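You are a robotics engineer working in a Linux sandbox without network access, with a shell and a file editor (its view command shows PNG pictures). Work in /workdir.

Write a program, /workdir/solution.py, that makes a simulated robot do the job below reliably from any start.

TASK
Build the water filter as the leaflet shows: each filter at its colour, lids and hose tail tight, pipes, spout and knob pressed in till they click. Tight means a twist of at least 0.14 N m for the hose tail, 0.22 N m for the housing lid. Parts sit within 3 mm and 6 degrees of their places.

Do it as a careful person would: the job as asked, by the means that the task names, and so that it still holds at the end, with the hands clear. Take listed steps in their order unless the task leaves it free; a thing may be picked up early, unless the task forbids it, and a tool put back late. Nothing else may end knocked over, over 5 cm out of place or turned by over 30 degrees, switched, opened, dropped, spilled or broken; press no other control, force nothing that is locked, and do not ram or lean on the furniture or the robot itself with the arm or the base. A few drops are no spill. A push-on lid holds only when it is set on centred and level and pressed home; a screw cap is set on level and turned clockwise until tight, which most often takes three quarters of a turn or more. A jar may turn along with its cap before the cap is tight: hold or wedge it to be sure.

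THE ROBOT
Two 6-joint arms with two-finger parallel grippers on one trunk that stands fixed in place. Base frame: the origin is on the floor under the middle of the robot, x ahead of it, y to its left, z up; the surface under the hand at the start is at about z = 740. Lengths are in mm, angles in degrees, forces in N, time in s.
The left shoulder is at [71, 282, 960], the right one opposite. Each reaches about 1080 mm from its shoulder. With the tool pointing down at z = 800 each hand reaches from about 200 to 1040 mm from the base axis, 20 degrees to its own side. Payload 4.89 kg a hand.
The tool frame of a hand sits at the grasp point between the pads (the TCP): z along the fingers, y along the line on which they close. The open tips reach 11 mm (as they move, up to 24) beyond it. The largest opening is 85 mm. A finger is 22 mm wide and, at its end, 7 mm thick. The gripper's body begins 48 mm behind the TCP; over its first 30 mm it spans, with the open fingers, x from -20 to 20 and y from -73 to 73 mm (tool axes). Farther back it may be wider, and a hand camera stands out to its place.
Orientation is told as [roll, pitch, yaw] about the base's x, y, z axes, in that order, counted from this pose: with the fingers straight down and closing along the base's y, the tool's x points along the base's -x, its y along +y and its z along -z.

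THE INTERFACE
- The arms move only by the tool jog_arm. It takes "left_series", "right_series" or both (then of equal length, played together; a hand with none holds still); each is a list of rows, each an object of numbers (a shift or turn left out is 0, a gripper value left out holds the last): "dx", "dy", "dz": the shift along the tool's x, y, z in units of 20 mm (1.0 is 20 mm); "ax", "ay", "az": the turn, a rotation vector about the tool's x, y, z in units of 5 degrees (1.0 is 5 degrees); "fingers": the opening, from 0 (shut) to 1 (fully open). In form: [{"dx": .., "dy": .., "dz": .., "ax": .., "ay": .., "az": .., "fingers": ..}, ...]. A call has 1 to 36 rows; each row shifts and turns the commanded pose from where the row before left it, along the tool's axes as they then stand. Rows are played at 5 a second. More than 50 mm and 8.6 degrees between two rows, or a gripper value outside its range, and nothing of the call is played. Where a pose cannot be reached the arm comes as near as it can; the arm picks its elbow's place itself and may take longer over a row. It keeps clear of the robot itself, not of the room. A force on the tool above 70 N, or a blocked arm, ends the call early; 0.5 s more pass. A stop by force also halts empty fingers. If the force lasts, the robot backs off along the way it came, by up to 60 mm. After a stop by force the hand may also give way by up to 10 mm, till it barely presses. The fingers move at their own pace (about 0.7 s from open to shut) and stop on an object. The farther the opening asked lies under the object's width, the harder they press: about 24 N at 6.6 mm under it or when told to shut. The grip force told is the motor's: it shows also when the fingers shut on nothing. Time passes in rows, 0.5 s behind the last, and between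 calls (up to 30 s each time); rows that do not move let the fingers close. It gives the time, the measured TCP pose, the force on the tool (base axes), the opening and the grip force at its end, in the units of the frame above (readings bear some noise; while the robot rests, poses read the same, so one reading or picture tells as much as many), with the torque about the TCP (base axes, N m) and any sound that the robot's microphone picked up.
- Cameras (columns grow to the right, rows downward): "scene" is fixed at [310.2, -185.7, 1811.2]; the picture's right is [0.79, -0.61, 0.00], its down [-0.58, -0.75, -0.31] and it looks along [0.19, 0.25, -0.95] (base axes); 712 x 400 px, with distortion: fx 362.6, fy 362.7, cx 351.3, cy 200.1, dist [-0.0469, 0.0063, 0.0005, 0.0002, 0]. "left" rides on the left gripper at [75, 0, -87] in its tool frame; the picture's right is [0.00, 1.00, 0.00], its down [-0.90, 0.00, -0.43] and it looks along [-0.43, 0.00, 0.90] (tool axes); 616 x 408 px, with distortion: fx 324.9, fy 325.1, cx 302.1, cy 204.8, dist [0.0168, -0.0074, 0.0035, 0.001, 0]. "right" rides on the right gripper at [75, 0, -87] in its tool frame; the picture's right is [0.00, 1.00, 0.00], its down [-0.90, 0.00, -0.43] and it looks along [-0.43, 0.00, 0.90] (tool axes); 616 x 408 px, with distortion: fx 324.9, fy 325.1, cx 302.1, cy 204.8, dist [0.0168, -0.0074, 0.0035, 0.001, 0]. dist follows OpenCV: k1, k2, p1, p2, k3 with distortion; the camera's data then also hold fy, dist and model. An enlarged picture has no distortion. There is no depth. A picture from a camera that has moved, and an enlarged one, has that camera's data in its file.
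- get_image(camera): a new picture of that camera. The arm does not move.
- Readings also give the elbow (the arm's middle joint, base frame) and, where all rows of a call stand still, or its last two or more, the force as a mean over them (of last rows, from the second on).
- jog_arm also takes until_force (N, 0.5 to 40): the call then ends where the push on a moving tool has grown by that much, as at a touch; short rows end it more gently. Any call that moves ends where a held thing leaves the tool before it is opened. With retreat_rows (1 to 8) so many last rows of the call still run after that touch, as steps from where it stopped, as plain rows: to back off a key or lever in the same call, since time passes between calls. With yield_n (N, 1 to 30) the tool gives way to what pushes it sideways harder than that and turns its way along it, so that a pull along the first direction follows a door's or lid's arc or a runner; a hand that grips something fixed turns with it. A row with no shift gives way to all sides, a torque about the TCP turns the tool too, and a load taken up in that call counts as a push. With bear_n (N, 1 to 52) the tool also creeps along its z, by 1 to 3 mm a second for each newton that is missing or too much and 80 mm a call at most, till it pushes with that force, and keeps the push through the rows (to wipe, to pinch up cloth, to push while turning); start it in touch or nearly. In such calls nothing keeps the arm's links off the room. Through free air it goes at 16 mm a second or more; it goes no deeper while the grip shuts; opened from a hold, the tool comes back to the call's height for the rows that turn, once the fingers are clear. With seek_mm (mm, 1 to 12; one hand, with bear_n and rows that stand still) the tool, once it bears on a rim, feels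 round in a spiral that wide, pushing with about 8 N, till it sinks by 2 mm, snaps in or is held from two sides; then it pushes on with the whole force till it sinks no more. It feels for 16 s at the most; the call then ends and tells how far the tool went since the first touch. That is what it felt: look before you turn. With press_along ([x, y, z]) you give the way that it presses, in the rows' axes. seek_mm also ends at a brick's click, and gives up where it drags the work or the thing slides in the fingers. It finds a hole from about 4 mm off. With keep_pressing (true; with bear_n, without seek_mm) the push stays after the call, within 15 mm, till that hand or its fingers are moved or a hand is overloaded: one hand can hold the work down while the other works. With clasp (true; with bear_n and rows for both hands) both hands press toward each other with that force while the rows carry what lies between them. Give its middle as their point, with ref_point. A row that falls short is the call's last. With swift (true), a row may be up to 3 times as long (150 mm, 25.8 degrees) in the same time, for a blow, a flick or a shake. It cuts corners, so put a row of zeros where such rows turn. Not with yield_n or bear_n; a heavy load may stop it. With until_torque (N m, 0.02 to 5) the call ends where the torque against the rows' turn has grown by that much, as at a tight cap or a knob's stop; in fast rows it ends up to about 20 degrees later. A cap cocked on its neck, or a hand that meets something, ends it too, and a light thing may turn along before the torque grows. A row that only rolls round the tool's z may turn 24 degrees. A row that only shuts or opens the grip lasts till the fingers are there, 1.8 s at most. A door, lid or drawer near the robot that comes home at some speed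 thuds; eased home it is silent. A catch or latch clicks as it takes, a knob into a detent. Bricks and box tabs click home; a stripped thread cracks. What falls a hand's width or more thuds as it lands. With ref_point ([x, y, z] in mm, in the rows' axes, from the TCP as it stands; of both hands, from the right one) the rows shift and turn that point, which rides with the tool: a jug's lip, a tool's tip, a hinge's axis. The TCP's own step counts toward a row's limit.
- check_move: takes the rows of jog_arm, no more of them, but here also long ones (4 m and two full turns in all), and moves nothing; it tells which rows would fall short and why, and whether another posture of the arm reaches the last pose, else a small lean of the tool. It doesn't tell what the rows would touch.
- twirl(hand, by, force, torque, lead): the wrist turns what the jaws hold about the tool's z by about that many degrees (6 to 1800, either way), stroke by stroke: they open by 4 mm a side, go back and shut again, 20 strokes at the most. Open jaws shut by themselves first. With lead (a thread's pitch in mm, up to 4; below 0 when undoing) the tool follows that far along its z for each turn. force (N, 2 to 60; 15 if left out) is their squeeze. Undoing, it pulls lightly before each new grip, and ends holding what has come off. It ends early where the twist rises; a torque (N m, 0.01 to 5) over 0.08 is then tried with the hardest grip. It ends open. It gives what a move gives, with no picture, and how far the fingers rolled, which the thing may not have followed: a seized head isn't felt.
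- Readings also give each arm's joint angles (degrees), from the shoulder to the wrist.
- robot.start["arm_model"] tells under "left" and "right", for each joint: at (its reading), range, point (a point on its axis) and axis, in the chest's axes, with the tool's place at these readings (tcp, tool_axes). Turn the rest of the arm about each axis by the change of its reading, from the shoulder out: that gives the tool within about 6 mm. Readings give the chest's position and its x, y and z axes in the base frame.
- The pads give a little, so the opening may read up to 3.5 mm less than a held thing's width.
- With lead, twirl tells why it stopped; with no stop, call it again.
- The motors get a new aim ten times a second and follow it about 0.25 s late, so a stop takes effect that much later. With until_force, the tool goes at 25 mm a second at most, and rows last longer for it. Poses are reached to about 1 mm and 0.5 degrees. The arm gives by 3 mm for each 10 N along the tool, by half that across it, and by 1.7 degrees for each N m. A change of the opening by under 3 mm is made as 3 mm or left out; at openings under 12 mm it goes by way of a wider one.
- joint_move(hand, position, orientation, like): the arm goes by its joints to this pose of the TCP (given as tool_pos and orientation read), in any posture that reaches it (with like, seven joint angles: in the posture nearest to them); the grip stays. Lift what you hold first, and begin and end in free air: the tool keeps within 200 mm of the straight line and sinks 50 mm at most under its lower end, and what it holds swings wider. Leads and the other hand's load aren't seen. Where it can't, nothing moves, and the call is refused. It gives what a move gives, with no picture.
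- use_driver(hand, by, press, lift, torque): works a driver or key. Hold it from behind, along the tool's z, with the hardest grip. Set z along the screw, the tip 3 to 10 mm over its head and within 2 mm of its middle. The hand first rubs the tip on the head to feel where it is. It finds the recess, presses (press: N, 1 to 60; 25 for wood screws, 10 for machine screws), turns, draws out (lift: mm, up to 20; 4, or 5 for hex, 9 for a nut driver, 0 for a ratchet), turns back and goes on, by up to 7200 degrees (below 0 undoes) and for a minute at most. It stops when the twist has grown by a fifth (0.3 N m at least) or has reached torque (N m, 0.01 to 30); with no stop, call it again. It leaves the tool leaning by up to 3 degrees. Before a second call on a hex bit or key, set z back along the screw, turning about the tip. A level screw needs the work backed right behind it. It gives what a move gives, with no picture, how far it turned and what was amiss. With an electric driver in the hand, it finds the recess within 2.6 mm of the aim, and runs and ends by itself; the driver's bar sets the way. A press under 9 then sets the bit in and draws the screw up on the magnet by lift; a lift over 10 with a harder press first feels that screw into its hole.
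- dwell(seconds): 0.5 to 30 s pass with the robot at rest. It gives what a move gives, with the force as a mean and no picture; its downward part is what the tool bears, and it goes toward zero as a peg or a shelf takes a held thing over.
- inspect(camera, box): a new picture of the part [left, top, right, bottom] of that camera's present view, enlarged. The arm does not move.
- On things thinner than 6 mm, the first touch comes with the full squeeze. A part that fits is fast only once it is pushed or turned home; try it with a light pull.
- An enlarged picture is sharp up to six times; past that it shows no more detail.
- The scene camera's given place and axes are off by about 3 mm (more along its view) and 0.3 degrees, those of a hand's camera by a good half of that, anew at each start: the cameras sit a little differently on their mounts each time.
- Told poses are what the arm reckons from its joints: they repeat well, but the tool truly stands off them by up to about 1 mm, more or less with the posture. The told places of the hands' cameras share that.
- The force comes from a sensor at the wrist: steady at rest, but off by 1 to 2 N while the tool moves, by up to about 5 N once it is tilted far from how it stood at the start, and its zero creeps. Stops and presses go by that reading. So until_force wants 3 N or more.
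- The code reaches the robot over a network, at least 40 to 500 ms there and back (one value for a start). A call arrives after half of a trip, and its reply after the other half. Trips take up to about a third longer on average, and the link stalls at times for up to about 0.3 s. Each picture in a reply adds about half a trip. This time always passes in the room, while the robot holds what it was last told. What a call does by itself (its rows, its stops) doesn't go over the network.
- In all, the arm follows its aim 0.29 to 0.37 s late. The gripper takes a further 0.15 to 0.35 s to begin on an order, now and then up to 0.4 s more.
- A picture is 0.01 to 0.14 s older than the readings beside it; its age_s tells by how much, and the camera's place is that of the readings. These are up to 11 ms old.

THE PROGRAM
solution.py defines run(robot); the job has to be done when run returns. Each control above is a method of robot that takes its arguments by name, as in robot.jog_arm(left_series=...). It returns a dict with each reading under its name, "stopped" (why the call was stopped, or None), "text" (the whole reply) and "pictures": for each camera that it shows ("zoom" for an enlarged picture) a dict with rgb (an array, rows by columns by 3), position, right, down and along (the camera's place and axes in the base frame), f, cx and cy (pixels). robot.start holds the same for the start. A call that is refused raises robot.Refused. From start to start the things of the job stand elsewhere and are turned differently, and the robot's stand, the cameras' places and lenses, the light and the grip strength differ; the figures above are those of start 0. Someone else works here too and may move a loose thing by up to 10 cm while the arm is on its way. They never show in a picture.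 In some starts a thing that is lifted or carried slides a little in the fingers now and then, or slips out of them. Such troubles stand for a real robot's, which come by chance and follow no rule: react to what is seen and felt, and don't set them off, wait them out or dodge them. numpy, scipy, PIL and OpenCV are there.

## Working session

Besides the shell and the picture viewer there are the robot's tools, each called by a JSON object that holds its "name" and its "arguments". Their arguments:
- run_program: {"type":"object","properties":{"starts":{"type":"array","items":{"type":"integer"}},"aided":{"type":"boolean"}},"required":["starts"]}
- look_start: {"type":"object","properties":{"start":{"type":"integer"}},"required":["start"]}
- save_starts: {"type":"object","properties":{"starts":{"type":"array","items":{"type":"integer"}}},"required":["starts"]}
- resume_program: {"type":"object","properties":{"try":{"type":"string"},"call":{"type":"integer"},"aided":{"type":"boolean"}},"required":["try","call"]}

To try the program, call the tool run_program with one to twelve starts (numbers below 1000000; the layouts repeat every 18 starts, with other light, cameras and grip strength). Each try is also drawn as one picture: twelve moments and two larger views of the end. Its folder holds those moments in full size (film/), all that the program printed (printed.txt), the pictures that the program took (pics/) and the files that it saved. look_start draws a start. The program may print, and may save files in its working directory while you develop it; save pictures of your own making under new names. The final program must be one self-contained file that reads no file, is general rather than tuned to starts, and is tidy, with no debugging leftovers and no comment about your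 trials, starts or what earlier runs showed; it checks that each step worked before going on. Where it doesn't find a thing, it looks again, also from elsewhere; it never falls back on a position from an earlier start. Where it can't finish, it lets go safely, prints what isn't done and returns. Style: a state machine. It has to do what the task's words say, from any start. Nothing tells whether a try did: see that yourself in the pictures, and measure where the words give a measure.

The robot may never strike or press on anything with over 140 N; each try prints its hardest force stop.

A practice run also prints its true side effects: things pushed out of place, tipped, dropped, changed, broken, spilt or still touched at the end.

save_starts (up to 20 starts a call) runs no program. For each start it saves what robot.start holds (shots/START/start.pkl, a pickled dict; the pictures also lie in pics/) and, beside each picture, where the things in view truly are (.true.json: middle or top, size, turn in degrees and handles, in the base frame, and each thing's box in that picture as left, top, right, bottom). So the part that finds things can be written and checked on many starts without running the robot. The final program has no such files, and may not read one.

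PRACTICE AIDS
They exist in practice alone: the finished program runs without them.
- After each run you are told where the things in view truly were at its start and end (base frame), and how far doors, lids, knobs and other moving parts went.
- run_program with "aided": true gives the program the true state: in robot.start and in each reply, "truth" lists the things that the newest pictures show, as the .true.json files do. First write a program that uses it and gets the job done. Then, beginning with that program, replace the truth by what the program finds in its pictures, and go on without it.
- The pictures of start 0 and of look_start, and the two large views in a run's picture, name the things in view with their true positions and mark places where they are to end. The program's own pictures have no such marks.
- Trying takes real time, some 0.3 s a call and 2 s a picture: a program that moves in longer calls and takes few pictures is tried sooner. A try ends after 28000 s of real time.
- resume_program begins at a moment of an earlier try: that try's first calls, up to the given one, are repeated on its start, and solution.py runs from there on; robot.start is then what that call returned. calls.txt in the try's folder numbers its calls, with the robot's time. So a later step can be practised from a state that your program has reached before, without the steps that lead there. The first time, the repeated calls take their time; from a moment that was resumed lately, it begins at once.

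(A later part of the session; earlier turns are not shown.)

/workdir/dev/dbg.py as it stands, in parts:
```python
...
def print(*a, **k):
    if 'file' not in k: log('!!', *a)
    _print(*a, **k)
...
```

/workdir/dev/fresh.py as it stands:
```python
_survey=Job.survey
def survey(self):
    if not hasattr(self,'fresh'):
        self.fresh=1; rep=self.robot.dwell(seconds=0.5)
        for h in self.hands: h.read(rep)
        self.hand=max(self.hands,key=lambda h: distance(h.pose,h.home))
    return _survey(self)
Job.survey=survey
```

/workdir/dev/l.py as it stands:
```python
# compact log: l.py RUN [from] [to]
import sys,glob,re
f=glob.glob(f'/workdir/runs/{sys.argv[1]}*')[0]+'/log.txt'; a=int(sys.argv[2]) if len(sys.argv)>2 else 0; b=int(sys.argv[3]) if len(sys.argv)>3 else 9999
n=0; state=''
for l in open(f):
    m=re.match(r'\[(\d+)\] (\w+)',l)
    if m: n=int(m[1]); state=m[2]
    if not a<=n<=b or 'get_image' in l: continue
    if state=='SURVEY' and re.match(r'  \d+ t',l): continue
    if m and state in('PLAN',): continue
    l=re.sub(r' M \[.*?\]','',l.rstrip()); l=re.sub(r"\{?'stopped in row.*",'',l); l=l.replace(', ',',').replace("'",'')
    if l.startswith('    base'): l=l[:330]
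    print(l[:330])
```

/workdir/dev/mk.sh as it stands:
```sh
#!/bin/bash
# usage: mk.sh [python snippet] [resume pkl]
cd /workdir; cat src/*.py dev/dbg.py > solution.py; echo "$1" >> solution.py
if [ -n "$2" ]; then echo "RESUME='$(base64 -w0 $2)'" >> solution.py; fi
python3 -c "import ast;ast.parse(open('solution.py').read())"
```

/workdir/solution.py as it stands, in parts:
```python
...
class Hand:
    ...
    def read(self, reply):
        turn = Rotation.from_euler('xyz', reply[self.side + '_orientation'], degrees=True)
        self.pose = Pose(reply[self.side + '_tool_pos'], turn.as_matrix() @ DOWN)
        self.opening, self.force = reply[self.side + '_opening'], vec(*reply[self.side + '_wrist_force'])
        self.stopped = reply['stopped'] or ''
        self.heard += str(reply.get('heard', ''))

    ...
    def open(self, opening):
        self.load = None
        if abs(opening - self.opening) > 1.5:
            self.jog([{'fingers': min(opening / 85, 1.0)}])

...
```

```bash
cd /workdir && python3 dev/l.py 043 | cut -c1-200 | head -22; python3 dev/rebuild.py 035_start419 419 383 14 && dev/mk.sh "$(cat dev/fresh.py)
STOP=lambda j,n: j.bench.steps[14].done" dev/re.pkl
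```

```text
[410] SURVEY
    base [730.9,20.1,773.9] -0.22 [(lid,21,-255,90),(link,30,-286,1),(link,30,-241,1),(link,30,-333,1),(spou,19,-379,1)]
[427] APPROACH lid left spin 180 lean 45 cost 13.6 drop 0.0 aside from [751.2,-235.0,778.3] to [593.9,20.6,749.9]
  428 t964.0 l 1  [538.2,471.0,1089.9] [0.2,0.2,0.0] F [0.6,0.2,1.0] op 72.0 0.1
  429 t969.4 l 23  [697.1,-240.0,838.8] [-0.1,-45.1,6.1] F [2.1,-0.2,2.3] op 72.0 0.1
    sight 0.94 [0.5,0.7,-0.2] [-0.6,0.0,0.0] err [-0.5,-0.9,-0.2] tilt 90.0/90
[430] GRASP
  431 t970.7 l 1  [706.7,-240.9,827.5] [0.1,-44.9,6.0] F [1.3,-0.7,1.2] op 72.0 0.1
  432 t973.7 l 11 {until_force: 6} [743.3,-236.8,788.7] [0.2,-44.8,6.5] F [1.1,-0.1,2.1] op 72.0 0.3
  433 t975.6 l 1  [743.3,-236.8,788.7] [0.2,-44.8,6.5] F [1.3,-0.2,2.0] op 56.8 23.0
  434 t977.1 l 3  [743.2,-237.0,818.4] [0.2,-44.8,6.5] F [1.8,0.1,0.9] op 56.8 24.0
    gauge 0.57 vs nominal [-0.6,0.0,-0.5] [0.0,-0.2,0.0] err [-1.3,-1.1,0.2] tilt 89.6/90
[435] CARRY gap 58.2 off [174.5,-254.6]
  436 t979.2 l 5  [682.8,-236.8,818.3] [0.2,-44.8,6.5] F [2.2,-0.8,1.3] op 56.8 24.1
  437 t984.8 l 24  [594.4,11.1,805.0] [0.6,44.8,-89.7] F [-1.5,-0.5,3.7] op 56.8 24.3
[437] AIM gap 29.7 off [0.8,0.7]
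    gauge 0.86 vs nominal [0.9,0.0,-2.1] [0.0,-0.5,-0.0] err [-0.5,0.7,-1.3] tilt 0.5/0
  439 t986.4 l 1  [594.2,8.9,806.2] [0.1,44.4,-90.5] F [-1.3,0.1,3.5] op 56.8 23.8
[439] LOWER gap 29.2 off [0.5,-0.2]
  440 t990.1 l 14 {until_force: 5} [594.0,8.2,776.4] [0.0,44.5,-90.0] F [-2.1,-0.6,5.0] op 56.8 23.9 row 14: TOUCH 
[440] RELEASE gap -0.5 off [0.1,-0.8]
  441 t991.5 l 1  [594.0,8.3,776.4] [0.0,44.5,-90.0] F [-1.9,-0.6,3.9] op 71.3 0.1
0.9639519359145527 [580.43764612  19.30262014 773.41271437] -0.008308400528161619
['sediment filter', 'carbon filter', 'mineral filter']
```

{"name": "resume_program", "arguments": {"try": "035_start419", "call": 383, "aided": true}}

```text
start 419: the program ran to its end; ended at 978 s after 51 calls; force stops 0; side effects: none; picture: runs/044_start419/film.png
truly, at the start (base frame, mm): drip cup middle [446.0, -85.0, 763.0], turned -90.0 degrees; filter housing middle [667.0, 401.0, 802.0], turned -119.0 degrees; sediment filter middle [539.0, 272.0, 798.0], turned -90.0 degrees; housing seal middle [431.0, 185.0, 761.0], turned -90.0 degrees; filter housing middle [360.0, 172.0, 802.0], turned 1.0 degrees; carbon filter middle [447.0, 272.0, 798.0], turned -90.0 degrees; housing seal middle [416.0, -168.0, 761.0], turned -90.0 degrees; filter housing middle [389.0, 362.0, 802.0], turned 142.0 degrees; mineral filter middle [689.0, 141.0, 798.0], turned 170.0 degrees; housing seal middle [416.0, -252.0, 761.0], turned -90.0 degrees; hose tail middle [456.0, 31.0, 763.0], turned 75.0 degrees; flow knob middle [406.0, -11.0, 760.0], turned 86.0 degrees; housing lid middle [499.0, -243.0, 768.0], turned -68.0 degrees; link pipe middle [611.0, -221.0, 835.0], turned -90.0 degrees; housing lid middle [511.0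, -330.0, 768.0], turned -90.0 degrees; link pipe middle [611.0, -267.0, 835.0], turned -90.0 degrees
truly, at the end (base frame, mm): drip cup middle [557.0, -130.0, 773.0], turned -105.0 degrees; filter housing middle [581.0, 20.0, 812.0], turned -179.0 degrees; sediment filter middle [581.0, 104.0, 826.0], turned -101.0 degrees; housing seal middle [580.0, 105.0, 852.0], turned -106.0 degrees; filter housing middle [580.0, 105.0, 812.0], turned 1.0 degrees; carbon filter middle [579.0, 20.0, 826.0], turned -119.0 degrees; housing seal middle [580.0, 20.0, 852.0], turned -116.0 degrees; filter housing middle [581.0, -65.0, 812.0], turned 91.0 degrees; mineral filter middle [580.0, -66.0, 826.0], turned -176.0 degrees; housing seal middle [581.0, -65.0, 852.0], turned -119.0 degrees; hose tail middle [622.0, 162.0, 792.0], turned -161.0 degrees; flow knob middle [548.0, 162.0, 785.0], turned 101.0 degrees; housing lid middle [581.0, -65.0, 871.0], turned -80.0 degrees; link pipe middle [611.0, -221.0, 835.0], turned -90.0 degrees; housing lid middle [581.0, 20.0, 871.0], turned -65.0 degrees; link pipe middle [611.0, -267.0, 835.0], turned -90.0 degrees
undone [15, 16, 17, 18]
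```

```bash
cd /workdir && cat src/*.py > solution.py && python3 -m pyflakes solution.py 2>&1 | head; awk 'length>120' solution.py | wc -l; python3 -c "import ast;ast.parse(open('solution.py').read())"; cp solution.py solution_045.py; cp -r src src_045; sed -n 1,40p solution.py; grep -n "open(\|truth\|pickle" solution.py | grep -v "\.open(\|def open"
```

```text
python3.13: No module named pyflakes
0
"""Builds the water filter with two arms, by what the cameras on the hands see.

A state machine (Job) finds the base, surveys the loose parts and works through the leaflet's steps:
plan, approach, grasp, carry, aim, lower, press or screw, release, check. Parts are found by fitting their
outlines to the pictures. Any trouble leads to a safe letting go, a new survey and a new plan.
Lengths are in mm, angles in degrees, forces in N."""

import copy
import functools
import itertools
import math

import cv2
import numpy as np
from scipy import ndimage
from scipy.spatial.transform import Rotation

# ---------------------------------------------------------------- frames

EX, EY, EZ = np.eye(3)
DOWN = np.diag([-1.0, 1.0, -1.0])


def vec(*values):
    return np.array(values, float)


def unit(v):
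    return v / np.linalg.norm(v)


def wrap(angle, period=360.0):
    return (angle + period / 2) % period - period / 2


def heading(v):
    return math.degrees(math.atan2(v[1], v[0]))


def bearing(angle):
```

{"name": "run_program", "arguments": {"starts": [424,425,426,427,428,429,430,431,432,433,434,435], "aided": false}}

```text
start 424: the program ran to its end; ended at 1014 s after 409 calls; force stops 0; side effects: none; picture: runs/045_start424/film.png
truly, at the start (base frame, mm): drip cup middle [463.0, -121.0, 763.0], turned 92.0 degrees; filter housing middle [741.0, 227.0, 802.0], turned 2.0 degrees; sediment filter middle [554.0, 155.0, 798.0], turned 80.0 degrees; housing seal middle [481.0, 85.0, 761.0], turned -90.0 degrees; filter housing middle [552.0, 403.0, 766.0], turned -143.0 degrees; carbon filter middle [497.0, 172.0, 798.0], turned -90.0 degrees; housing seal middle [466.0, -268.0, 761.0], turned -90.0 degrees; filter housing middle [411.0, 187.0, 802.0], turned -105.0 degrees; mineral filter middle [647.0, 146.0, 798.0], turned 175.0 degrees; housing seal middle [466.0, -352.0, 761.0], turned -90.0 degrees; hose tail middle [538.0, 68.0, 763.0], turned -12.0 degrees; flow knob middle [478.0, -61.0, 760.0], turned -35.0 degrees; housing lid middle [562.0, -345.0, 768.0], turned -143.0 degrees; link pipe middle [661.0, -321.0, 835.0], turned -90.0 degrees; housing lid middle [561.0, -430.0, 768.0], turned -90.0 degrees; link pipe middle [661.0, -367.0, 835.0], turned -90.0 degrees
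truly, at the end (base frame, mm): drip cup middle [607.0, -230.0, 773.0], turned 62.0 degrees; filter housing middle [631.0, 5.0, 812.0], turned 1.0 degrees; sediment filter middle [630.0, 6.0, 826.0], turned 68.0 degrees; housing seal middle [631.0, 6.0, 852.0], turned -111.0 degrees; filter housing middle [631.0, -165.0, 812.0], turned -179.0 degrees; carbon filter middle [631.0, -80.0, 826.0], turned -106.0 degrees; housing seal middle [631.0, -80.0, 852.0], turned -116.0 degrees; filter housing middle [631.0, -80.0, 812.0], turned -89.0 degrees; mineral filter middle [631.0, -165.0, 826.0], turned 162.0 degrees; housing seal middle [632.0, -165.0, 852.0], turned -134.0 degrees; flow knob middle [599.0, 62.0, 785.0], turned -23.0 degrees; housing lid middle [631.0, -80.0, 871.0], turned -95.0 degrees; link pipe middle [654.0, 5.0, 842.0], turned -90.0 degrees; housing lid middle [631.0, -165.0, 871.0], turned -88.0 degrees; link pipe middle [654.0, -80.0, 842.0], turned -90.0 degrees; housing lid middle [631.0, 5.0, 871.0], turned 68.0 degrees
Trouble: the knob was missed.

start 425: the program ran to its end; ended at 1183 s after 487 calls; force stops 0; side effects: none; picture: runs/045_start425/film.png
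truly, at the start (base frame, mm): drip cup middle [659.0, -63.0, 763.0], turned 101.0 degrees; filter housing middle [1034.0, 393.0, 766.0], turned 114.0 degrees; sediment filter middle [759.0, 247.0, 798.0], turned 19.0 degrees; housing seal middle [681.0, 185.0, 761.0], turned -90.0 degrees; filter housing middle [706.0, 488.0, 766.0], turned -34.0 degrees; carbon filter middle [697.0, 272.0, 798.0], turned -90.0 degrees; housing seal middle [666.0, -168.0, 761.0], turned -90.0 degrees; filter housing middle [618.0, 108.0, 802.0], turned 165.0 degrees; mineral filter middle [851.0, 272.0, 798.0], turned -120.0 degrees; housing seal middle [666.0, -252.0, 761.0], turned -90.0 degrees; hose tail middle [706.0, 83.0, 763.0], turned 97.0 degrees; flow knob middle [730.0, -21.0, 760.0], turned 139.0 degrees; housing lid middle [761.0, -230.0, 768.0], turned -90.0 degrees; link pipe middle [861.0, -221.0, 835.0], turned -90.0 degrees; housing lid middle [761.0, -330.0, 768.0], turned -90.0 degrees; link pipe middle [861.0, -267.0, 835.0], turned -90.0 degrees
truly, at the end (base frame, mm): drip cup middle [808.0, -130.0, 773.0], turned 101.0 degrees; filter housing middle [831.0, -65.0, 812.0], turned 90.0 degrees; sediment filter middle [831.0, 106.0, 826.0], turned 4.0 degrees; housing seal middle [832.0, 105.0, 852.0], turned -105.0 degrees; filter housing middle [831.0, 20.0, 812.0], turned -179.0 degrees; carbon filter middle [832.0, 20.0, 826.0], turned -103.0 degrees; housing seal middle [831.0, 20.0, 852.0], turned -103.0 degrees; filter housing middle [831.0, 105.0, 812.0], turned -180.0 degrees; mineral filter middle [830.0, -65.0, 826.0], turned -153.0 degrees; housing seal middle [831.0, -65.0, 852.0], turned -75.0 degrees; hose tail middle [873.0, 162.0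, 792.0], turned -114.0 degrees; flow knob middle [799.0, 162.0, 785.0], turned 152.0 degrees; housing lid middle [831.0, 20.0, 871.0], turned -39.0 degrees; link pipe middle [855.0, 105.0, 842.0], turned -90.0 degrees; housing lid middle [831.0, 105.0, 871.0], turned -61.0 degrees; link pipe middle [855.0, 20.0, 842.0], turned -90.0 degrees
Trouble: the hose tail is not where it was.

start 426: the program ran to its end; ended at 971 s after 387 calls; force stops 0; side effects: none; picture: runs/045_start426/film.png
truly, at the start (base frame, mm): drip cup middle [611.0, -26.0, 763.0], turned 166.0 degrees; filter housing middle [832.0, 381.0, 802.0], turned 94.0 degrees; sediment filter middle [689.0, 272.0, 798.0], turned -90.0 degrees; housing seal middle [581.0, 185.0, 761.0], turned -90.0 degrees; filter housing middle [689.0, 360.0, 802.0], turned -91.0 degrees; carbon filter middle [561.0, 266.0, 798.0], turned -64.0 degrees; housing seal middle [566.0, -168.0, 761.0], turned -90.0 degrees; filter housing middle [569.0, 379.0, 802.0], turned -28.0 degrees; mineral filter middle [824.0, 242.0, 798.0], turned 175.0 degrees; housing seal middle [566.0, -252.0, 761.0], turned -90.0 degrees; hose tail middle [553.0, 123.0, 763.0], turned 98.0 degrees; flow knob middle [623.0, 38.0, 760.0], turned 26.0 degrees; housing lid middle [661.0, -230.0, 768.0], turned -90.0 degrees; link pipe middle [761.0, -221.0, 835.0], turned -90.0 degrees; housing lid middle [661.0, -330.0, 768.0], turned -90.0 degrees; link pipe middle [761.0, -267.0, 835.0], turned -90.0 degrees
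truly, at the end (base frame, mm): drip cup middle [707.0, -130.0, 773.0], turned 151.0 degrees; filter housing middle [730.0, 105.0, 812.0], turned 91.0 degrees; sediment filter middle [731.0, 105.0, 826.0], turned -107.0 degrees; housing seal middle [730.0, 105.0, 852.0], turned -105.0 degrees; filter housing middle [731.0, -65.0, 812.0], turned -179.0 degrees; carbon filter middle [730.0, 20.0, 826.0], turned -76.0 degrees; housing seal middle [731.0, 20.0, 852.0], turned -116.0 degrees; filter housing middle [731.0, 20.0, 812.0], turned -89.0 degrees; mineral filter middle [730.0, -64.0, 826.0], turned 144.0 degrees; housing seal middle [731.0, -65.0, 852.0], turned -118.0 degrees; hose tail middle [772.0, 162.0, 792.0], turned -175.0 degrees; flow knob middle [698.0, 162.0, 785.0], turned 26.0 degrees; housing lid middle [730.0, 105.0, 871.0], turned -70.0 degrees; link pipe middle [754.0, 20.0, 842.0], turned -90.0 degrees; housing lid middle [731.0, -65.0, 871.0], turned -92.0 degrees; link pipe middle [754.0, 105.0, 842.0], turned -90.0 degrees

start 427: the program ran to its end; ended at 941 s after 389 calls; force stops 0; side effects: none; picture: runs/045_start427/film.png
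truly, at the start (base frame, mm): drip cup middle [584.0, -164.0, 763.0], turned 40.0 degrees; filter housing middle [835.0, 224.0, 802.0], turned -36.0 degrees; sediment filter middle [755.0, 199.0, 798.0], turned -100.0 degrees; housing seal middle [581.0, 85.0, 761.0], turned -90.0 degrees; filter housing middle [745.0, 292.0, 802.0], turned 88.0 degrees; carbon filter middle [606.0, 189.0, 798.0], turned -4.0 degrees; housing seal middle [566.0, -268.0, 761.0], turned -90.0 degrees; filter housing middle [527.0, 281.0, 802.0], turned 3.0 degrees; mineral filter middle [821.0, 140.0, 798.0], turned 63.0 degrees; housing seal middle [566.0, -352.0, 761.0], turned -90.0 degrees; hose tail middle [580.0, -6.0, 763.0], turned -159.0 degrees; flow knob middle [596.0, -90.0, 760.0], turned -90.0 degrees; housing lid middle [669.0, -319.0, 768.0], turned 83.0 degrees; link pipe middle [761.0, -321.0, 835.0], turned -90.0 degrees; housing lid middle [628.0, -502.0, 765.0], turned -71.0 degrees; link pipe middle [761.0, -367.0, 835.0], turned -90.0 degrees
truly, at the end (base frame, mm): drip cup middle [707.0, -230.0, 773.0], turned 25.0 degrees; filter housing middle [730.0, -80.0, 812.0], turned -89.0 degrees; sediment filter middle [729.0, 5.0, 826.0], turned -114.0 degrees; housing seal middle [730.0, 6.0, 852.0], turned -112.0 degrees; filter housing middle [731.0, -165.0, 812.0], turned 91.0 degrees; carbon filter middle [729.0, -81.0, 826.0], turned -16.0 degrees; housing seal middle [730.0, -80.0, 852.0], turned -115.0 degrees; filter housing middle [730.0, 5.0, 812.0], turned 1.0 degrees; mineral filter middle [729.0, -165.0, 826.0], turned 49.0 degrees; hose tail middle [772.0, 62.0, 792.0], turned 42.0 degrees; flow knob middle [698.0, 62.0, 785.0], turned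 -74.0 degrees; housing lid middle [730.0, -80.0, 871.0], turned 68.0 degrees; link pipe middle [754.0, 5.0, 842.0], turned -90.0 degrees; housing lid middle [731.0, -165.0, 871.0], turned 43.0 degrees; link pipe middle [754.0, -80.0, 842.0], turned -90.0 degrees; housing lid middle [730.0, 5.0, 871.0], turned 0.0 degrees

start 428: the program ran to its end; ended at 1262 s after 472 calls; force stops 0; side effects: none; picture: runs/045_start428/film.png
truly, at the start (base frame, mm): drip cup middle [574.0, -191.0, 763.0], turned -121.0 degrees; filter housing middle [753.0, 388.0, 766.0], turned 36.0 degrees; sediment filter middle [665.0, 186.0, 798.0], turned 31.0 degrees; housing seal middle [581.0, 85.0, 761.0], turned -90.0 degrees; filter housing middle [747.0, 210.0, 802.0], turned 116.0 degrees; carbon filter middle [578.0, 150.0, 798.0], turned -172.0 degrees; housing seal middle [566.0, -268.0, 761.0], turned -90.0 degrees; filter housing middle [538.0, 285.0, 802.0], turned 54.0 degrees; mineral filter middle [826.0, 194.0, 798.0], turned -46.0 degrees; housing seal middle [566.0, -352.0, 761.0], turned -90.0 degrees; hose tail middle [596.0, 5.0, 767.0], turned -90.0 degrees; flow knob middle [569.0, -102.0, 760.0], turned 176.0 degrees; housing lid middle [661.0, -330.0, 768.0], turned -90.0 degrees; link pipe middle [761.0, -321.0, 835.0], turned -90.0 degrees; housing lid middle [661.0, -430.0, 768.0], turned -90.0 degrees; link pipe middle [761.0, -367.0, 835.0], turned -90.0 degrees
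truly, at the end (base frame, mm): drip cup middle [707.0, -230.0, 773.0], turned -166.0 degrees; filter housing middle [731.0, -165.0, 812.0], turned 1.0 degrees; sediment filter middle [730.0, 6.0, 826.0], turned 30.0 degrees; housing seal middle [731.0, 5.0, 852.0], turned -120.0 degrees; filter housing middle [731.0, -80.0, 812.0], turned 91.0 degrees; carbon filter middle [730.0, -80.0, 826.0], turned 174.0 degrees; housing seal middle [731.0, -80.0, 852.0], turned -117.0 degrees; filter housing middle [731.0, 5.0, 812.0], turned -1.0 degrees; mineral filter middle [731.0, -165.0, 826.0], turned -74.0 degrees; hose tail middle [773.0, 62.0, 792.0], turned -87.0 degrees; flow knob middle [699.0, 62.0, 785.0], turned -169.0 degrees; housing lid middle [731.0, 5.0, 871.0], turned -61.0 degrees; link pipe middle [755.0, 5.0, 842.0], turned -90.0 degrees; housing lid middle [731.0, -165.0, 871.0], turned -92.0 degrees; link pipe middle [754.0, -80.0, 842.0], turned -90.0 degrees; housing lid middle [731.0, -80.0, 871.0], turned -21.0 degrees
Trouble: the spout does not go in.

start 429: the program ran to its end; ended at 1174 s after 459 calls; force stops 0; side effects: none; picture: runs/045_start429/film.png
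truly, at the start (base frame, mm): drip cup middle [607.0, -159.0, 763.0], turned -96.0 degrees; filter housing middle [806.0, 278.0, 802.0], turned -100.0 degrees; sediment filter middle [660.0, 154.0, 798.0], turned 126.0 degrees; housing seal middle [581.0, 85.0, 761.0], turned -90.0 degrees; filter housing middle [708.0, 260.0, 802.0], turned 180.0 degrees; carbon filter middle [597.0, 172.0, 798.0], turned -90.0 degrees; housing seal middle [566.0, -268.0, 761.0], turned -90.0 degrees; filter housing middle [567.0, 241.0, 802.0], turned 160.0 degrees; mineral filter middle [772.0, 124.0, 798.0], turned 180.0 degrees; housing seal middle [566.0, -352.0, 761.0], turned -90.0 degrees; hose tail middle [609.0, 19.0, 763.0], turned 100.0 degrees; flow knob middle [575.0, -56.0, 760.0], turned 92.0 degrees; housing lid middle [663.0, -340.0, 768.0], turned 96.0 degrees; link pipe middle [761.0, -321.0, 835.0], turned -90.0 degrees; housing lid middle [661.0, -430.0, 768.0], turned -90.0 degrees; link pipe middle [761.0, -367.0, 835.0], turned -90.0 degrees
truly, at the end (base frame, mm): drip cup middle [707.0, -230.0, 773.0], turned -111.0 degrees; filter housing middle [731.0, -80.0, 812.0], turned -180.0 degrees; sediment filter middle [730.0, 6.0, 826.0], turned 130.0 degrees; housing seal middle [730.0, -165.0, 852.0], turned -72.0 degrees; filter housing middle [731.0, 5.0, 812.0], turned -180.0 degrees; carbon filter middle [732.0, -80.0, 826.0], turned -126.0 degrees; housing seal middle [731.0, -80.0, 852.0], turned -75.0 degrees; filter housing middle [731.0, -165.0, 812.0], turned -179.0 degrees; mineral filter middle [730.0, -166.0, 826.0], turned -178.0 degrees; housing seal middle [731.0, 5.0, 852.0], turned -69.0 degrees; hose tail middle [773.0, 62.0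, 792.0], turned -174.0 degrees; flow knob middle [699.0, 62.0, 785.0], turned 92.0 degrees; housing lid middle [731.0, 5.0, 871.0], turned 139.0 degrees; link pipe middle [754.0, 5.0, 842.0], turned -90.0 degrees; housing lid middle [731.0, -165.0, 871.0], turned -91.0 degrees; link pipe middle [754.0, -80.0, 842.0], turned -90.0 degrees
Trouble: the mineral filter slipped out of the fingers.
Trouble: the carbon filter slipped out of the fingers.

start 430: the program ran to its end; ended at 1099 s after 482 calls; force stops 0; side effects: none; picture: runs/045_start430/film.png
truly, at the start (base frame, mm): drip cup middle [486.0, -118.0, 763.0], turned 160.0 degrees; filter housing middle [800.0, 439.0, 766.0], turned 148.0 degrees; sediment filter middle [589.0, 222.0, 798.0], turned -90.0 degrees; housing seal middle [481.0, 135.0, 761.0], turned -90.0 degrees; filter housing middle [409.0, 442.0, 766.0], turned -146.0 degrees; carbon filter middle [530.0, 213.0, 798.0], turned -91.0 degrees; housing seal middle [466.0, -218.0, 761.0], turned -90.0 degrees; filter housing middle [456.0, 265.0, 802.0], turned 59.0 degrees; mineral filter middle [681.0, 222.0, 798.0], turned -90.0 degrees; housing seal middle [466.0, -302.0, 761.0], turned -90.0 degrees; hose tail middle [506.0, 9.0, 763.0], turned 133.0 degrees; flow knob middle [466.0, -36.0, 760.0], turned 75.0 degrees; housing lid middle [579.0, -305.0, 768.0], turned -23.0 degrees; link pipe middle [661.0, -271.0, 835.0], turned -90.0 degrees; housing lid middle [532.0, -447.0, 767.0], turned -158.0 degrees; link pipe middle [661.0, -317.0, 835.0], turned -90.0 degrees
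truly, at the end (base frame, mm): drip cup middle [607.0, -180.0, 773.0], turned 160.0 degrees; filter housing middle [630.0, -115.0, 812.0], turned 91.0 degrees; sediment filter middle [631.0, 55.0, 826.0], turned -107.0 degrees; housing seal middle [630.0, -115.0, 852.0], turned 92.0 degrees; filter housing middle [631.0, -30.0, 812.0], turned 1.0 degrees; carbon filter middle [629.0, -31.0, 826.0], turned -109.0 degrees; housing seal middle [630.0, -30.0, 852.0], turned -71.0 degrees; filter housing middle [631.0, 55.0, 812.0], turned 1.0 degrees; mineral filter middle [629.0, -115.0, 826.0], turned -116.0 degrees; housing seal middle [631.0, 55.0, 852.0], turned -57.0 degrees; hose tail middle [673.0, 112.0, 792.0], turned -30.0 degrees; flow knob middle [599.0, 112.0, 785.0], turned 75.0 degrees; housing lid middle [631.0, -30.0, 871.0], turned -47.0 degrees; link pipe middle [654.0, 55.0, 842.0], turned -91.0 degrees; housing lid middle [630.0, -115.0, 871.0], turned -45.0 degrees; link pipe middle [654.0, -30.0, 842.0], turned -90.0 degrees
Trouble: the hose tail slipped out of the fingers.
Trouble: the seal slipped out of the fingers.

start 431: the program ran to its end; ended at 1130 s after 415 calls; force stops 0; side effects: none; picture: runs/045_start431/film.png
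truly, at the start (base frame, mm): drip cup middle [493.0, -110.0, 763.0], turned -168.0 degrees; filter housing middle [726.0, 343.0, 802.0], turned 16.0 degrees; sediment filter middle [609.0, 178.0, 798.0], turned 174.0 degrees; housing seal middle [481.0, 135.0, 761.0], turned -90.0 degrees; filter housing middle [595.0, 347.0, 802.0], turned -6.0 degrees; carbon filter middle [462.0, 223.0, 798.0], turned -150.0 degrees; housing seal middle [466.0, -218.0, 761.0], turned -90.0 degrees; filter housing middle [450.0, 330.0, 802.0], turned 171.0 degrees; mineral filter middle [677.0, 176.0, 798.0], turned 79.0 degrees; housing seal middle [466.0, -302.0, 761.0], turned -90.0 degrees; hose tail middle [460.0, 53.0, 763.0], turned -28.0 degrees; flow knob middle [539.0, 33.0, 760.0], turned 180.0 degrees; housing lid middle [561.0, -280.0, 768.0], turned -90.0 degrees; link pipe middle [661.0, -271.0, 835.0], turned -90.0 degrees; housing lid middle [561.0, -380.0, 768.0], turned -90.0 degrees; link pipe middle [661.0, -317.0, 835.0], turned -90.0 degrees
truly, at the end (base frame, mm): drip cup middle [608.0, -180.0, 773.0], turned -168.0 degrees; filter housing middle [631.0, 55.0, 812.0], turned 1.0 degrees; sediment filter middle [632.0, 55.0, 826.0], turned 179.0 degrees; housing seal middle [631.0, 55.0, 852.0], turned -113.0 degrees; filter housing middle [631.0, -115.0, 812.0], turned -89.0 degrees; carbon filter middle [630.0, -30.0, 826.0], turned -164.0 degrees; housing seal middle [631.0, -30.0, 852.0], turned -114.0 degrees; filter housing middle [631.0, -30.0, 812.0], turned 91.0 degrees; mineral filter middle [630.0, -114.0, 826.0], turned 65.0 degrees; housing seal middle [631.0, -115.0, 852.0], turned -116.0 degrees; hose tail middle [673.0, 112.0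, 792.0], turned -179.0 degrees; flow knob middle [599.0, 112.0, 785.0], turned -146.0 degrees; housing lid middle [631.0, 55.0, 871.0], turned -68.0 degrees; link pipe middle [655.0, 55.0, 842.0], turned -90.0 degrees; housing lid middle [631.0, -115.0, 871.0], turned -89.0 degrees; link pipe middle [655.0, -30.0, 842.0], turned -90.0 degrees
Trouble: the knob was missed.

start 432: the program ran to its end; ended at 967 s after 375 calls; force stops 0; side effects: none; picture: runs/045_start432/film.png
truly, at the start (base frame, mm): drip cup middle [464.0, -80.0, 763.0], turned 149.0 degrees; filter housing middle [662.0, 352.0, 802.0], turned -139.0 degrees; sediment filter middle [598.0, 255.0, 798.0], turned 144.0 degrees; housing seal middle [481.0, 185.0, 761.0], turned -90.0 degrees; filter housing middle [409.0, 281.0, 802.0], turned -50.0 degrees; carbon filter middle [528.0, 268.0, 798.0], turned -90.0 degrees; housing seal middle [466.0, -168.0, 761.0], turned -90.0 degrees; filter housing middle [451.0, 375.0, 802.0], turned -142.0 degrees; mineral filter middle [717.0, 272.0, 798.0], turned 130.0 degrees; housing seal middle [466.0, -252.0, 761.0], turned -90.0 degrees; hose tail middle [524.0, 77.0, 763.0], turned -111.0 degrees; flow knob middle [519.0, 9.0, 760.0], turned -19.0 degrees; housing lid middle [561.0, -230.0, 768.0], turned -90.0 degrees; link pipe middle [661.0, -221.0, 835.0], turned -90.0 degrees; housing lid middle [561.0, -330.0, 768.0], turned -90.0 degrees; link pipe middle [661.0, -267.0, 835.0], turned -90.0 degrees
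truly, at the end (base frame, mm): drip cup middle [607.0, -130.0, 773.0], turned 135.0 degrees; filter housing middle [631.0, -65.0, 812.0], turned -179.0 degrees; sediment filter middle [629.0, 105.0, 826.0], turned 132.0 degrees; housing seal middle [631.0, 105.0, 852.0], turned -96.0 degrees; filter housing middle [631.0, 20.0, 812.0], turned -89.0 degrees; carbon filter middle [631.0, 21.0, 826.0], turned -119.0 degrees; housing seal middle [631.0, 20.0, 852.0], turned -117.0 degrees; filter housing middle [631.0, 105.0, 812.0], turned -179.0 degrees; mineral filter middle [631.0, -66.0, 826.0], turned 102.0 degrees; housing seal middle [631.0, -65.0, 852.0], turned -115.0 degrees; hose tail middle [672.0, 162.0, 792.0], turned 46.0 degrees; flow knob middle [598.0, 162.0, 785.0], turned -18.0 degrees; housing lid middle [631.0, 105.0, 871.0], turned -69.0 degrees; link pipe middle [654.0, 105.0, 842.0], turned -90.0 degrees; housing lid middle [631.0, -65.0, 871.0], turned -88.0 degrees; link pipe middle [654.0, 20.0, 842.0], turned -90.0 degrees

start 433: the program ran to its end; ended at 1065 s after 461 calls; force stops 0; side effects: none; picture: runs/045_start433/film.png
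truly, at the start (base frame, mm): drip cup middle [463.0, -186.0, 763.0], turned 1.0 degrees; filter housing middle [844.0, 229.0, 766.0], turned -124.0 degrees; sediment filter middle [566.0, 158.0, 798.0], turned -88.0 degrees; housing seal middle [481.0, 85.0, 761.0], turned -90.0 degrees; filter housing middle [531.0, 294.0, 802.0], turned 75.0 degrees; carbon filter middle [507.0, 167.0, 798.0], turned -172.0 degrees; housing seal middle [466.0, -268.0, 761.0], turned -90.0 degrees; filter housing middle [429.0, 256.0, 802.0], turned 106.0 degrees; mineral filter middle [671.0, 132.0, 798.0], turned -116.0 degrees; housing seal middle [466.0, -352.0, 761.0], turned -90.0 degrees; hose tail middle [466.0, 7.0, 763.0], turned 67.0 degrees; flow knob middle [482.0, -63.0, 760.0], turned -147.0 degrees; housing lid middle [548.0, -355.0, 768.0], turned 9.0 degrees; link pipe middle [661.0, -321.0, 835.0], turned -90.0 degrees; housing lid middle [561.0, -430.0, 768.0], turned -90.0 degrees; link pipe middle [661.0, -367.0, 835.0], turned -90.0 degrees
truly, at the end (base frame, mm): drip cup middle [609.0, -230.0, 773.0], turned 1.0 degrees; filter housing middle [631.0, -165.0, 812.0], turned -179.0 degrees; sediment filter middle [630.0, 5.0, 826.0], turned -105.0 degrees; housing seal middle [631.0, 5.0, 852.0], turned -107.0 degrees; filter housing middle [631.0, -80.0, 812.0], turned 1.0 degrees; carbon filter middle [630.0, -80.0, 826.0], turned 175.0 degrees; housing seal middle [631.0, -79.0, 852.0], turned -120.0 degrees; filter housing middle [631.0, 5.0, 812.0], turned 91.0 degrees; mineral filter middle [630.0, -164.0, 826.0], turned -131.0 degrees; housing seal middle [631.0, -164.0, 852.0], turned -135.0 degrees; hose tail middle [673.0, 62.0, 792.0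], turned -175.0 degrees; flow knob middle [599.0, 62.0, 785.0], turned -147.0 degrees; housing lid middle [631.0, -80.0, 871.0], turned 70.0 degrees; link pipe middle [654.0, 5.0, 842.0], turned -90.0 degrees; housing lid middle [631.0, -165.0, 871.0], turned -89.0 degrees; link pipe middle [654.0, -80.0, 842.0], turned -90.0 degrees
Trouble: the mineral filter slipped out of the fingers.
Trouble: the housing slipped out of the fingers.

start 434: the program ran to its end; ended at 1350 s after 537 calls; force stops 0; side effects: none; picture: runs/045_start434/film.png
truly, at the start (base frame, mm): drip cup middle [664.0, 100.0, 763.0], turned -64.0 degrees; filter housing middle [920.0, 373.0, 802.0], turned 26.0 degrees; sediment filter middle [789.0, 272.0, 798.0], turned -90.0 degrees; housing seal middle [681.0, 185.0, 761.0], turned -90.0 degrees; filter housing middle [736.0, 387.0, 802.0], turned 173.0 degrees; carbon filter middle [711.0, 253.0, 798.0], turned 26.0 degrees; housing seal middle [666.0, -168.0, 761.0], turned -90.0 degrees; filter housing middle [647.0, 344.0, 802.0], turned -151.0 degrees; mineral filter middle [860.0, 228.0, 798.0], turned 116.0 degrees; housing seal middle [666.0, -252.0, 761.0], turned -90.0 degrees; hose tail middle [737.0, 172.0, 763.0], turned 148.0 degrees; flow knob middle [669.0, -28.0, 760.0], turned -4.0 degrees; housing lid middle [770.0, -232.0, 768.0], turned -63.0 degrees; link pipe middle [861.0, -221.0, 835.0], turned -90.0 degrees; housing lid middle [761.0, -330.0, 768.0], turned -90.0 degrees; link pipe middle [861.0, -267.0, 835.0], turned -90.0 degrees
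truly, at the end (base frame, mm): drip cup middle [808.0, -129.0, 773.0], turned -78.0 degrees; filter housing middle [831.0, 105.0, 812.0], turned 1.0 degrees; sediment filter middle [831.0, 104.0, 826.0], turned -110.0 degrees; housing seal middle [830.0, 105.0, 852.0], turned -102.0 degrees; filter housing middle [831.0, -65.0, 812.0], turned 91.0 degrees; filter housing middle [831.0, 20.0, 812.0], turned -179.0 degrees; mineral filter middle [830.0, -66.0, 826.0], turned 92.0 degrees; hose tail middle [872.0, 163.0, 792.0], turned 21.0 degrees; flow knob middle [798.0, 162.0, 785.0], turned 26.0 degrees; housing lid middle [831.0, 105.0, 871.0], turned 4.0 degrees; link pipe middle [854.0, 106.0, 842.0], turned -90.0 degrees; housing lid middle [831.0, -65.0, 871.0], turned -88.0 degrees; link pipe middle [854.0, 20.0, 842.0], turned -89.0 degrees; housing lid middle [831.0, 20.0, 871.0], turned -167.0 degrees; link pipe middle [854.0, -65.0, 842.0], turned -90.0 degrees; swan spout middle [843.0, -130.0, 856.0], turned -90.0 degrees
Trouble: the knob slipped out of the fingers.
Trouble: the housing slipped out of the fingers.
Trouble: the spout slipped out of the fingers.

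start 435: the program ran to its end; ended at 1027 s after 381 calls; force stops 0; side effects: none; picture: runs/045_start435/film.png
truly, at the start (base frame, mm): drip cup middle [458.0, -173.0, 763.0], turned -179.0 degrees; filter housing middle [671.0, 247.0, 802.0], turned -62.0 degrees; sediment filter middle [553.0, 143.0, 798.0], turned 25.0 degrees; housing seal middle [431.0, 85.0, 761.0], turned -90.0 degrees; filter housing middle [571.0, 401.0, 766.0], turned 160.0 degrees; carbon filter middle [482.0, 151.0, 798.0], turned 12.0 degrees; housing seal middle [416.0, -268.0, 761.0], turned -90.0 degrees; filter housing middle [360.0, 309.0, 802.0], turned -153.0 degrees; mineral filter middle [689.0, 158.0, 798.0], turned 47.0 degrees; housing seal middle [416.0, -352.0, 761.0], turned -90.0 degrees; hose tail middle [446.0, 5.0, 767.0], turned -90.0 degrees; flow knob middle [448.0, -63.0, 760.0], turned 22.0 degrees; housing lid middle [511.0, -330.0, 768.0], turned -90.0 degrees; link pipe middle [611.0, -321.0, 835.0], turned -90.0 degrees; housing lid middle [511.0, -430.0, 768.0], turned -90.0 degrees; link pipe middle [611.0, -367.0, 835.0], turned -90.0 degrees
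truly, at the end (base frame, mm): drip cup middle [557.0, -230.0, 773.0], turned 167.0 degrees; filter housing middle [581.0, -80.0, 812.0], turned -89.0 degrees; sediment filter middle [580.0, 5.0, 826.0], turned 10.0 degrees; housing seal middle [581.0, 6.0, 852.0], turned -115.0 degrees; filter housing middle [580.0, -165.0, 812.0], turned 90.0 degrees; carbon filter middle [579.0, -81.0, 826.0], turned 1.0 degrees; housing seal middle [581.0, -79.0, 852.0], turned -116.0 degrees; filter housing middle [581.0, 5.0, 812.0], turned -179.0 degrees; mineral filter middle [579.0, -164.0, 826.0], turned 18.0 degrees; housing seal middle [580.0, -164.0, 852.0], turned -75.0 degrees; hose tail middle [623.0, 62.0, 792.0], turned -88.0 degrees; flow knob middle [549.0, 62.0, 785.0], turned 36.0 degrees; housing lid middle [581.0, -80.0, 871.0], turned -60.0 degrees; link pipe middle [604.0, 5.0, 842.0], turned -90.0 degrees; housing lid middle [580.0, -165.0, 871.0], turned -91.0 degrees; link pipe middle [604.0, -80.0, 842.0], turned -90.0 degrees
```

```bash
cd /workdir; cat dev/ends.py; python3 dev/ends.py 045
```

```text
exec(open('/workdir/dev/lib.py').read())
ims=[]
for d in sorted(glob.glob(f'/workdir/runs/{sys.argv[1]}*')):
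    im=cv2.imread(sorted(glob.glob(d+'/film/*.png'))[-1])[:,:,::-1].astype(np.float32)
    r,g,b=cv2.split(cv2.GaussianBlur(im,(0,0),1)); m=((b>1.5*r+8)&(b<130)&(b>1.25*g)).astype(np.uint8); m[:, int(im.shape[1]*.75):]=0; m[int(im.shape[0]*.6):]=0
    y,x=np.median(np.argwhere(m),0); k=2.4
    M=np.array([[k,0,210-k*x],[0,k,150-k*y]]); c=cv2.warpAffine(im,M,(420,300),flags=cv2.INTER_CUBIC); c=np.ascontiguousarray(c*130/c.mean())
    cv2.putText(c,d[-3:],(4,16),0,.6,(255,255,0),2); ims.append(c)
save(tile(ims,3))
numpy/_core/fromnumeric.py:3860: RuntimeWarning: Mean of empty slice.
  return _methods._mean(a, axis=axis, dtype=dtype,
numpy/_core/_methods.py:136: RuntimeWarning: invalid value encountered in divide
  ret = um.true_divide(
/workdir/dev/ends.py:7: RuntimeWarning: invalid value encountered in divide
  M=np.array([[k,0,210-k*x],[0,k,150-k*y]]); c=cv2.warpAffine(im,M,(420,300),flags=cv2.INTER_CUBIC); c=np.ascontiguousarray(c*130/c.mean())
<string>:5: RuntimeWarning: invalid value encountered in cast
```

View /workdir/dev/v.png

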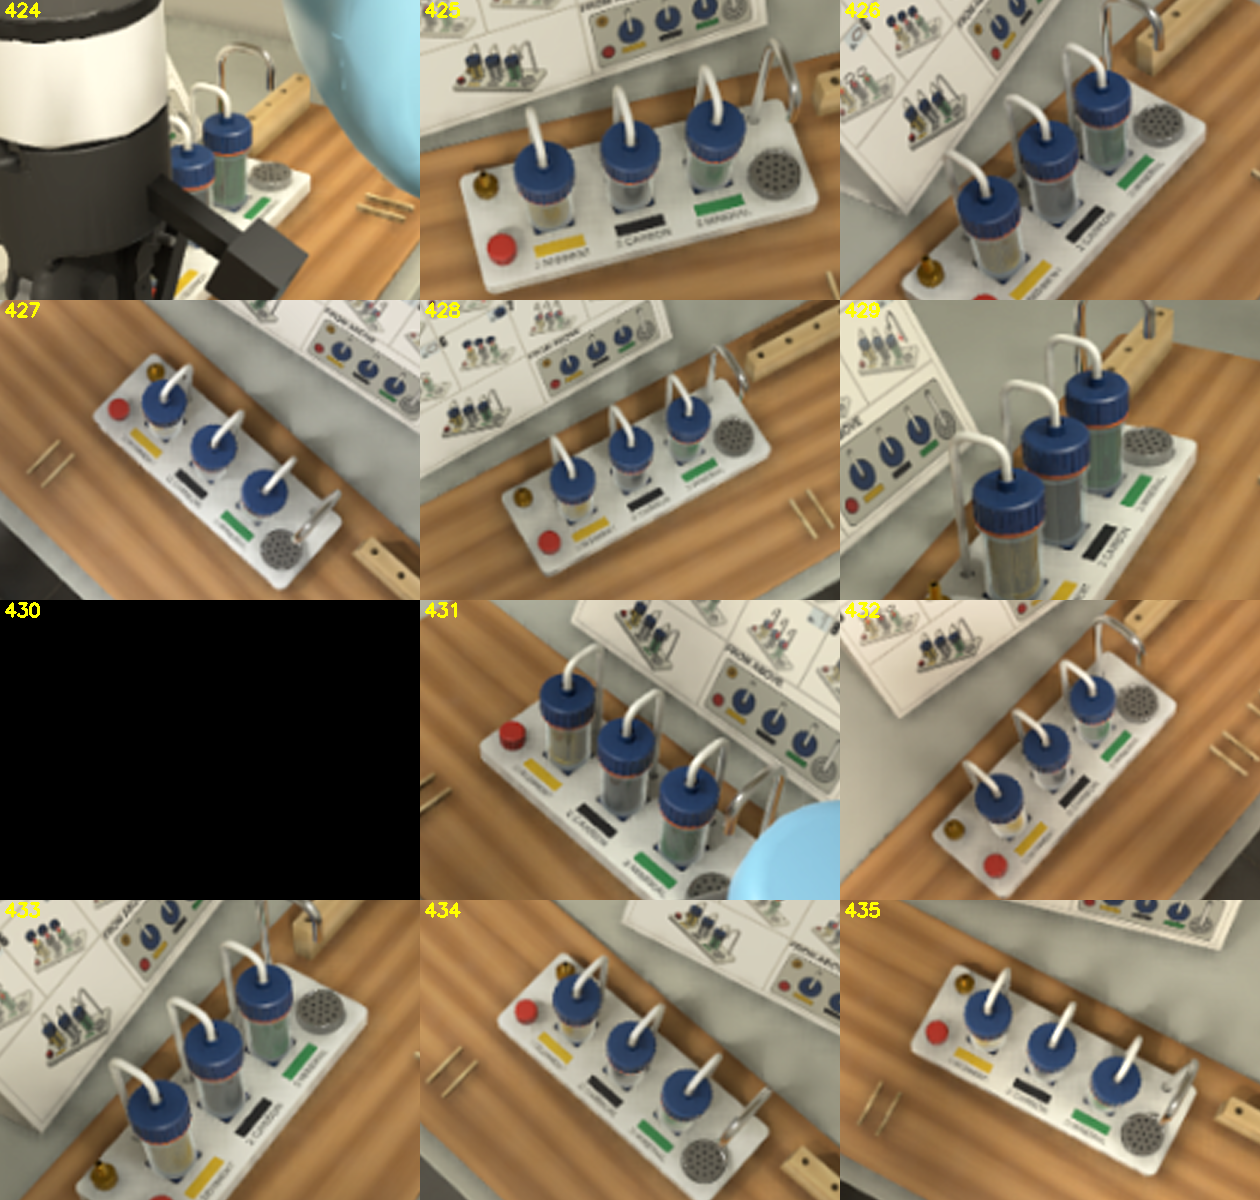

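```bash
cd /workdir && for s in 424 427 428 430 434; do tail -1 runs/045_start$s/calls.txt; done; cat > solution.py <<'EOF'
import cv2
def run(robot):
    robot.jog_arm(right_series=[{'dx': -0.65, 'dy': 1.65}] * 10)
    reply = robot.get_image(camera='right')
    cv2.imwrite('look.png', reply['pictures']['right']['rgb'][::-1, ::-1, ::-1])
    for t in sorted(reply['truth'], key=lambda t: (t['name'], t['centre'][1])):
        if t['centre'][2] > 770:
            print(t['name'], [round(v) for v in t['centre']], t.get('tilt'), end='; ')
EOF
```

```text
409 1014.1 s jog_arm
389 941.3 s jog_arm
472 1261.4 s jog_arm
482 1098.8 s jog_arm
537 1349.9 s jog_arm
```

{"name": "resume_program", "arguments": {"try": "045_start424", "call": 409, "aided": true}}

```text
start 424: the program ran to its end; ended at 1017 s after 2 calls; force stops 0; side effects: none; picture: runs/046_start424/film.png
truly, at the start (base frame, mm): drip cup middle [463.0, -121.0, 763.0], turned 92.0 degrees; filter housing middle [741.0, 227.0, 802.0], turned 2.0 degrees; sediment filter middle [554.0, 155.0, 798.0], turned 80.0 degrees; housing seal middle [481.0, 85.0, 761.0], turned -90.0 degrees; filter housing middle [552.0, 403.0, 766.0], turned -143.0 degrees; carbon filter middle [497.0, 172.0, 798.0], turned -90.0 degrees; housing seal middle [466.0, -268.0, 761.0], turned -90.0 degrees; filter housing middle [411.0, 187.0, 802.0], turned -105.0 degrees; mineral filter middle [647.0, 146.0, 798.0], turned 175.0 degrees; housing seal middle [466.0, -352.0, 761.0], turned -90.0 degrees; hose tail middle [538.0, 68.0, 763.0], turned -12.0 degrees; flow knob middle [478.0, -61.0, 760.0], turned -35.0 degrees; housing lid middle [562.0, -345.0, 768.0], turned -143.0 degrees; link pipe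 middle [661.0, -321.0, 835.0], turned -90.0 degrees; housing lid middle [561.0, -430.0, 768.0], turned -90.0 degrees; link pipe middle [661.0, -367.0, 835.0], turned -90.0 degrees
truly, at the end (base frame, mm): drip cup middle [607.0, -230.0, 773.0], turned 62.0 degrees; filter housing middle [631.0, 5.0, 812.0], turned 1.0 degrees; sediment filter middle [630.0, 6.0, 826.0], turned 68.0 degrees; housing seal middle [631.0, 6.0, 852.0], turned -111.0 degrees; filter housing middle [631.0, -165.0, 812.0], turned -179.0 degrees; carbon filter middle [631.0, -80.0, 826.0], turned -106.0 degrees; housing seal middle [631.0, -80.0, 852.0], turned -116.0 degrees; filter housing middle [631.0, -80.0, 812.0], turned -89.0 degrees; mineral filter middle [631.0, -165.0, 826.0], turned 162.0 degrees; hose tail middle [673.0, 62.0, 792.0], turned -150.0 degrees; flow knob middle [599.0, 62.0, 785.0], turned -23.0 degrees; housing lid middle [631.0, -80.0, 871.0], turned -95.0 degrees; housing lid middle [631.0, -165.0, 871.0], turned -88.0 degrees; link pipe middle [654.0, -80.0, 842.0], turned -90.0 degrees; housing lid middle [631.0, 5.0, 871.0], turned 68.0 degrees; link pipe middle [654.0, -165.0, 842.0], turned -90.0 degrees
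carbon filter [631, -80, 826] 0; drip cup [607, -230, 773] 0; filter housing [631, -165, 812] 0; filter housing [631, -80, 812] 0; filter housing [631, 5, 812] 0; flow knob [599, 62, 785] 0; hose tail [673, 62, 792] 0; housing lid [631, -165, 871] 0; housing lid [631, -80, 871] 0; housing seal [632, -165, 852] 0; housing seal [631, -80, 852] 0; housing seal [631, 6, 852] 0; link pipe [654, -80, 842] 0; link pipe [654, 5, 842] 0; mineral filter [631, -165, 826] 0; sediment filter [630, 6, 826] 0;
```

{"name": "resume_program", "arguments": {"try": "045_start428", "call": 472, "aided": true}}

```text
start 428: the program ran to its end; ended at 1265 s after 2 calls; force stops 0; side effects: none; picture: runs/047_start428/film.png
truly, at the start (base frame, mm): drip cup middle [574.0, -191.0, 763.0], turned -121.0 degrees; filter housing middle [753.0, 388.0, 766.0], turned 36.0 degrees; sediment filter middle [665.0, 186.0, 798.0], turned 31.0 degrees; housing seal middle [581.0, 85.0, 761.0], turned -90.0 degrees; filter housing middle [747.0, 210.0, 802.0], turned 116.0 degrees; carbon filter middle [578.0, 150.0, 798.0], turned -172.0 degrees; housing seal middle [566.0, -268.0, 761.0], turned -90.0 degrees; filter housing middle [538.0, 285.0, 802.0], turned 54.0 degrees; mineral filter middle [826.0, 194.0, 798.0], turned -46.0 degrees; housing seal middle [566.0, -352.0, 761.0], turned -90.0 degrees; hose tail middle [596.0, 5.0, 767.0], turned -90.0 degrees; flow knob middle [569.0, -102.0, 760.0], turned 176.0 degrees; housing lid middle [661.0, -330.0, 768.0], turned -90.0 degrees; link pipe middle [761.0, -321.0, 835.0], turned -90.0 degrees; housing lid middle [661.0, -430.0, 768.0], turned -90.0 degrees; link pipe middle [761.0, -367.0, 835.0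], turned -90.0 degrees
truly, at the end (base frame, mm): drip cup middle [707.0, -230.0, 773.0], turned -166.0 degrees; filter housing middle [731.0, -165.0, 812.0], turned 1.0 degrees; sediment filter middle [730.0, 6.0, 826.0], turned 30.0 degrees; housing seal middle [731.0, 5.0, 852.0], turned -120.0 degrees; filter housing middle [731.0, -80.0, 812.0], turned 91.0 degrees; carbon filter middle [730.0, -80.0, 826.0], turned 174.0 degrees; housing seal middle [731.0, -80.0, 852.0], turned -117.0 degrees; filter housing middle [731.0, 5.0, 812.0], turned -1.0 degrees; mineral filter middle [731.0, -165.0, 826.0], turned -74.0 degrees; hose tail middle [773.0, 62.0, 792.0], turned -87.0 degrees; flow knob middle [699.0, 62.0, 785.0], turned -169.0 degrees; housing lid middle [731.0, 5.0, 871.0], turned -61.0 degrees; link pipe middle [755.0, 5.0, 842.0], turned -90.0 degrees; housing lid middle [731.0, -165.0, 871.0], turned -92.0 degrees; link pipe middle [754.0, -80.0, 842.0], turned -90.0 degrees; housing lid middle [731.0, -80.0, 871.0], turned -21.0 degrees
carbon filter [730, -80, 826] 0; drip cup [707, -230, 773] 0; filter housing [731, -165, 812] 0; filter housing [731, -80, 812] 0; filter housing [731, 5, 812] 0; flow knob [699, 62, 785] 0; hose tail [773, 62, 792] 0; housing lid [731, -165, 871] 0; housing lid [731, 5, 871] 0; housing seal [730, -165, 852] 0; housing seal [731, -80, 852] 0; housing seal [731, 5, 852] 0; link pipe [754, -80, 842] 0; link pipe [755, 5, 842] 0; mineral filter [731, -165, 826] 0; sediment filter [730, 6, 826] 0;
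```

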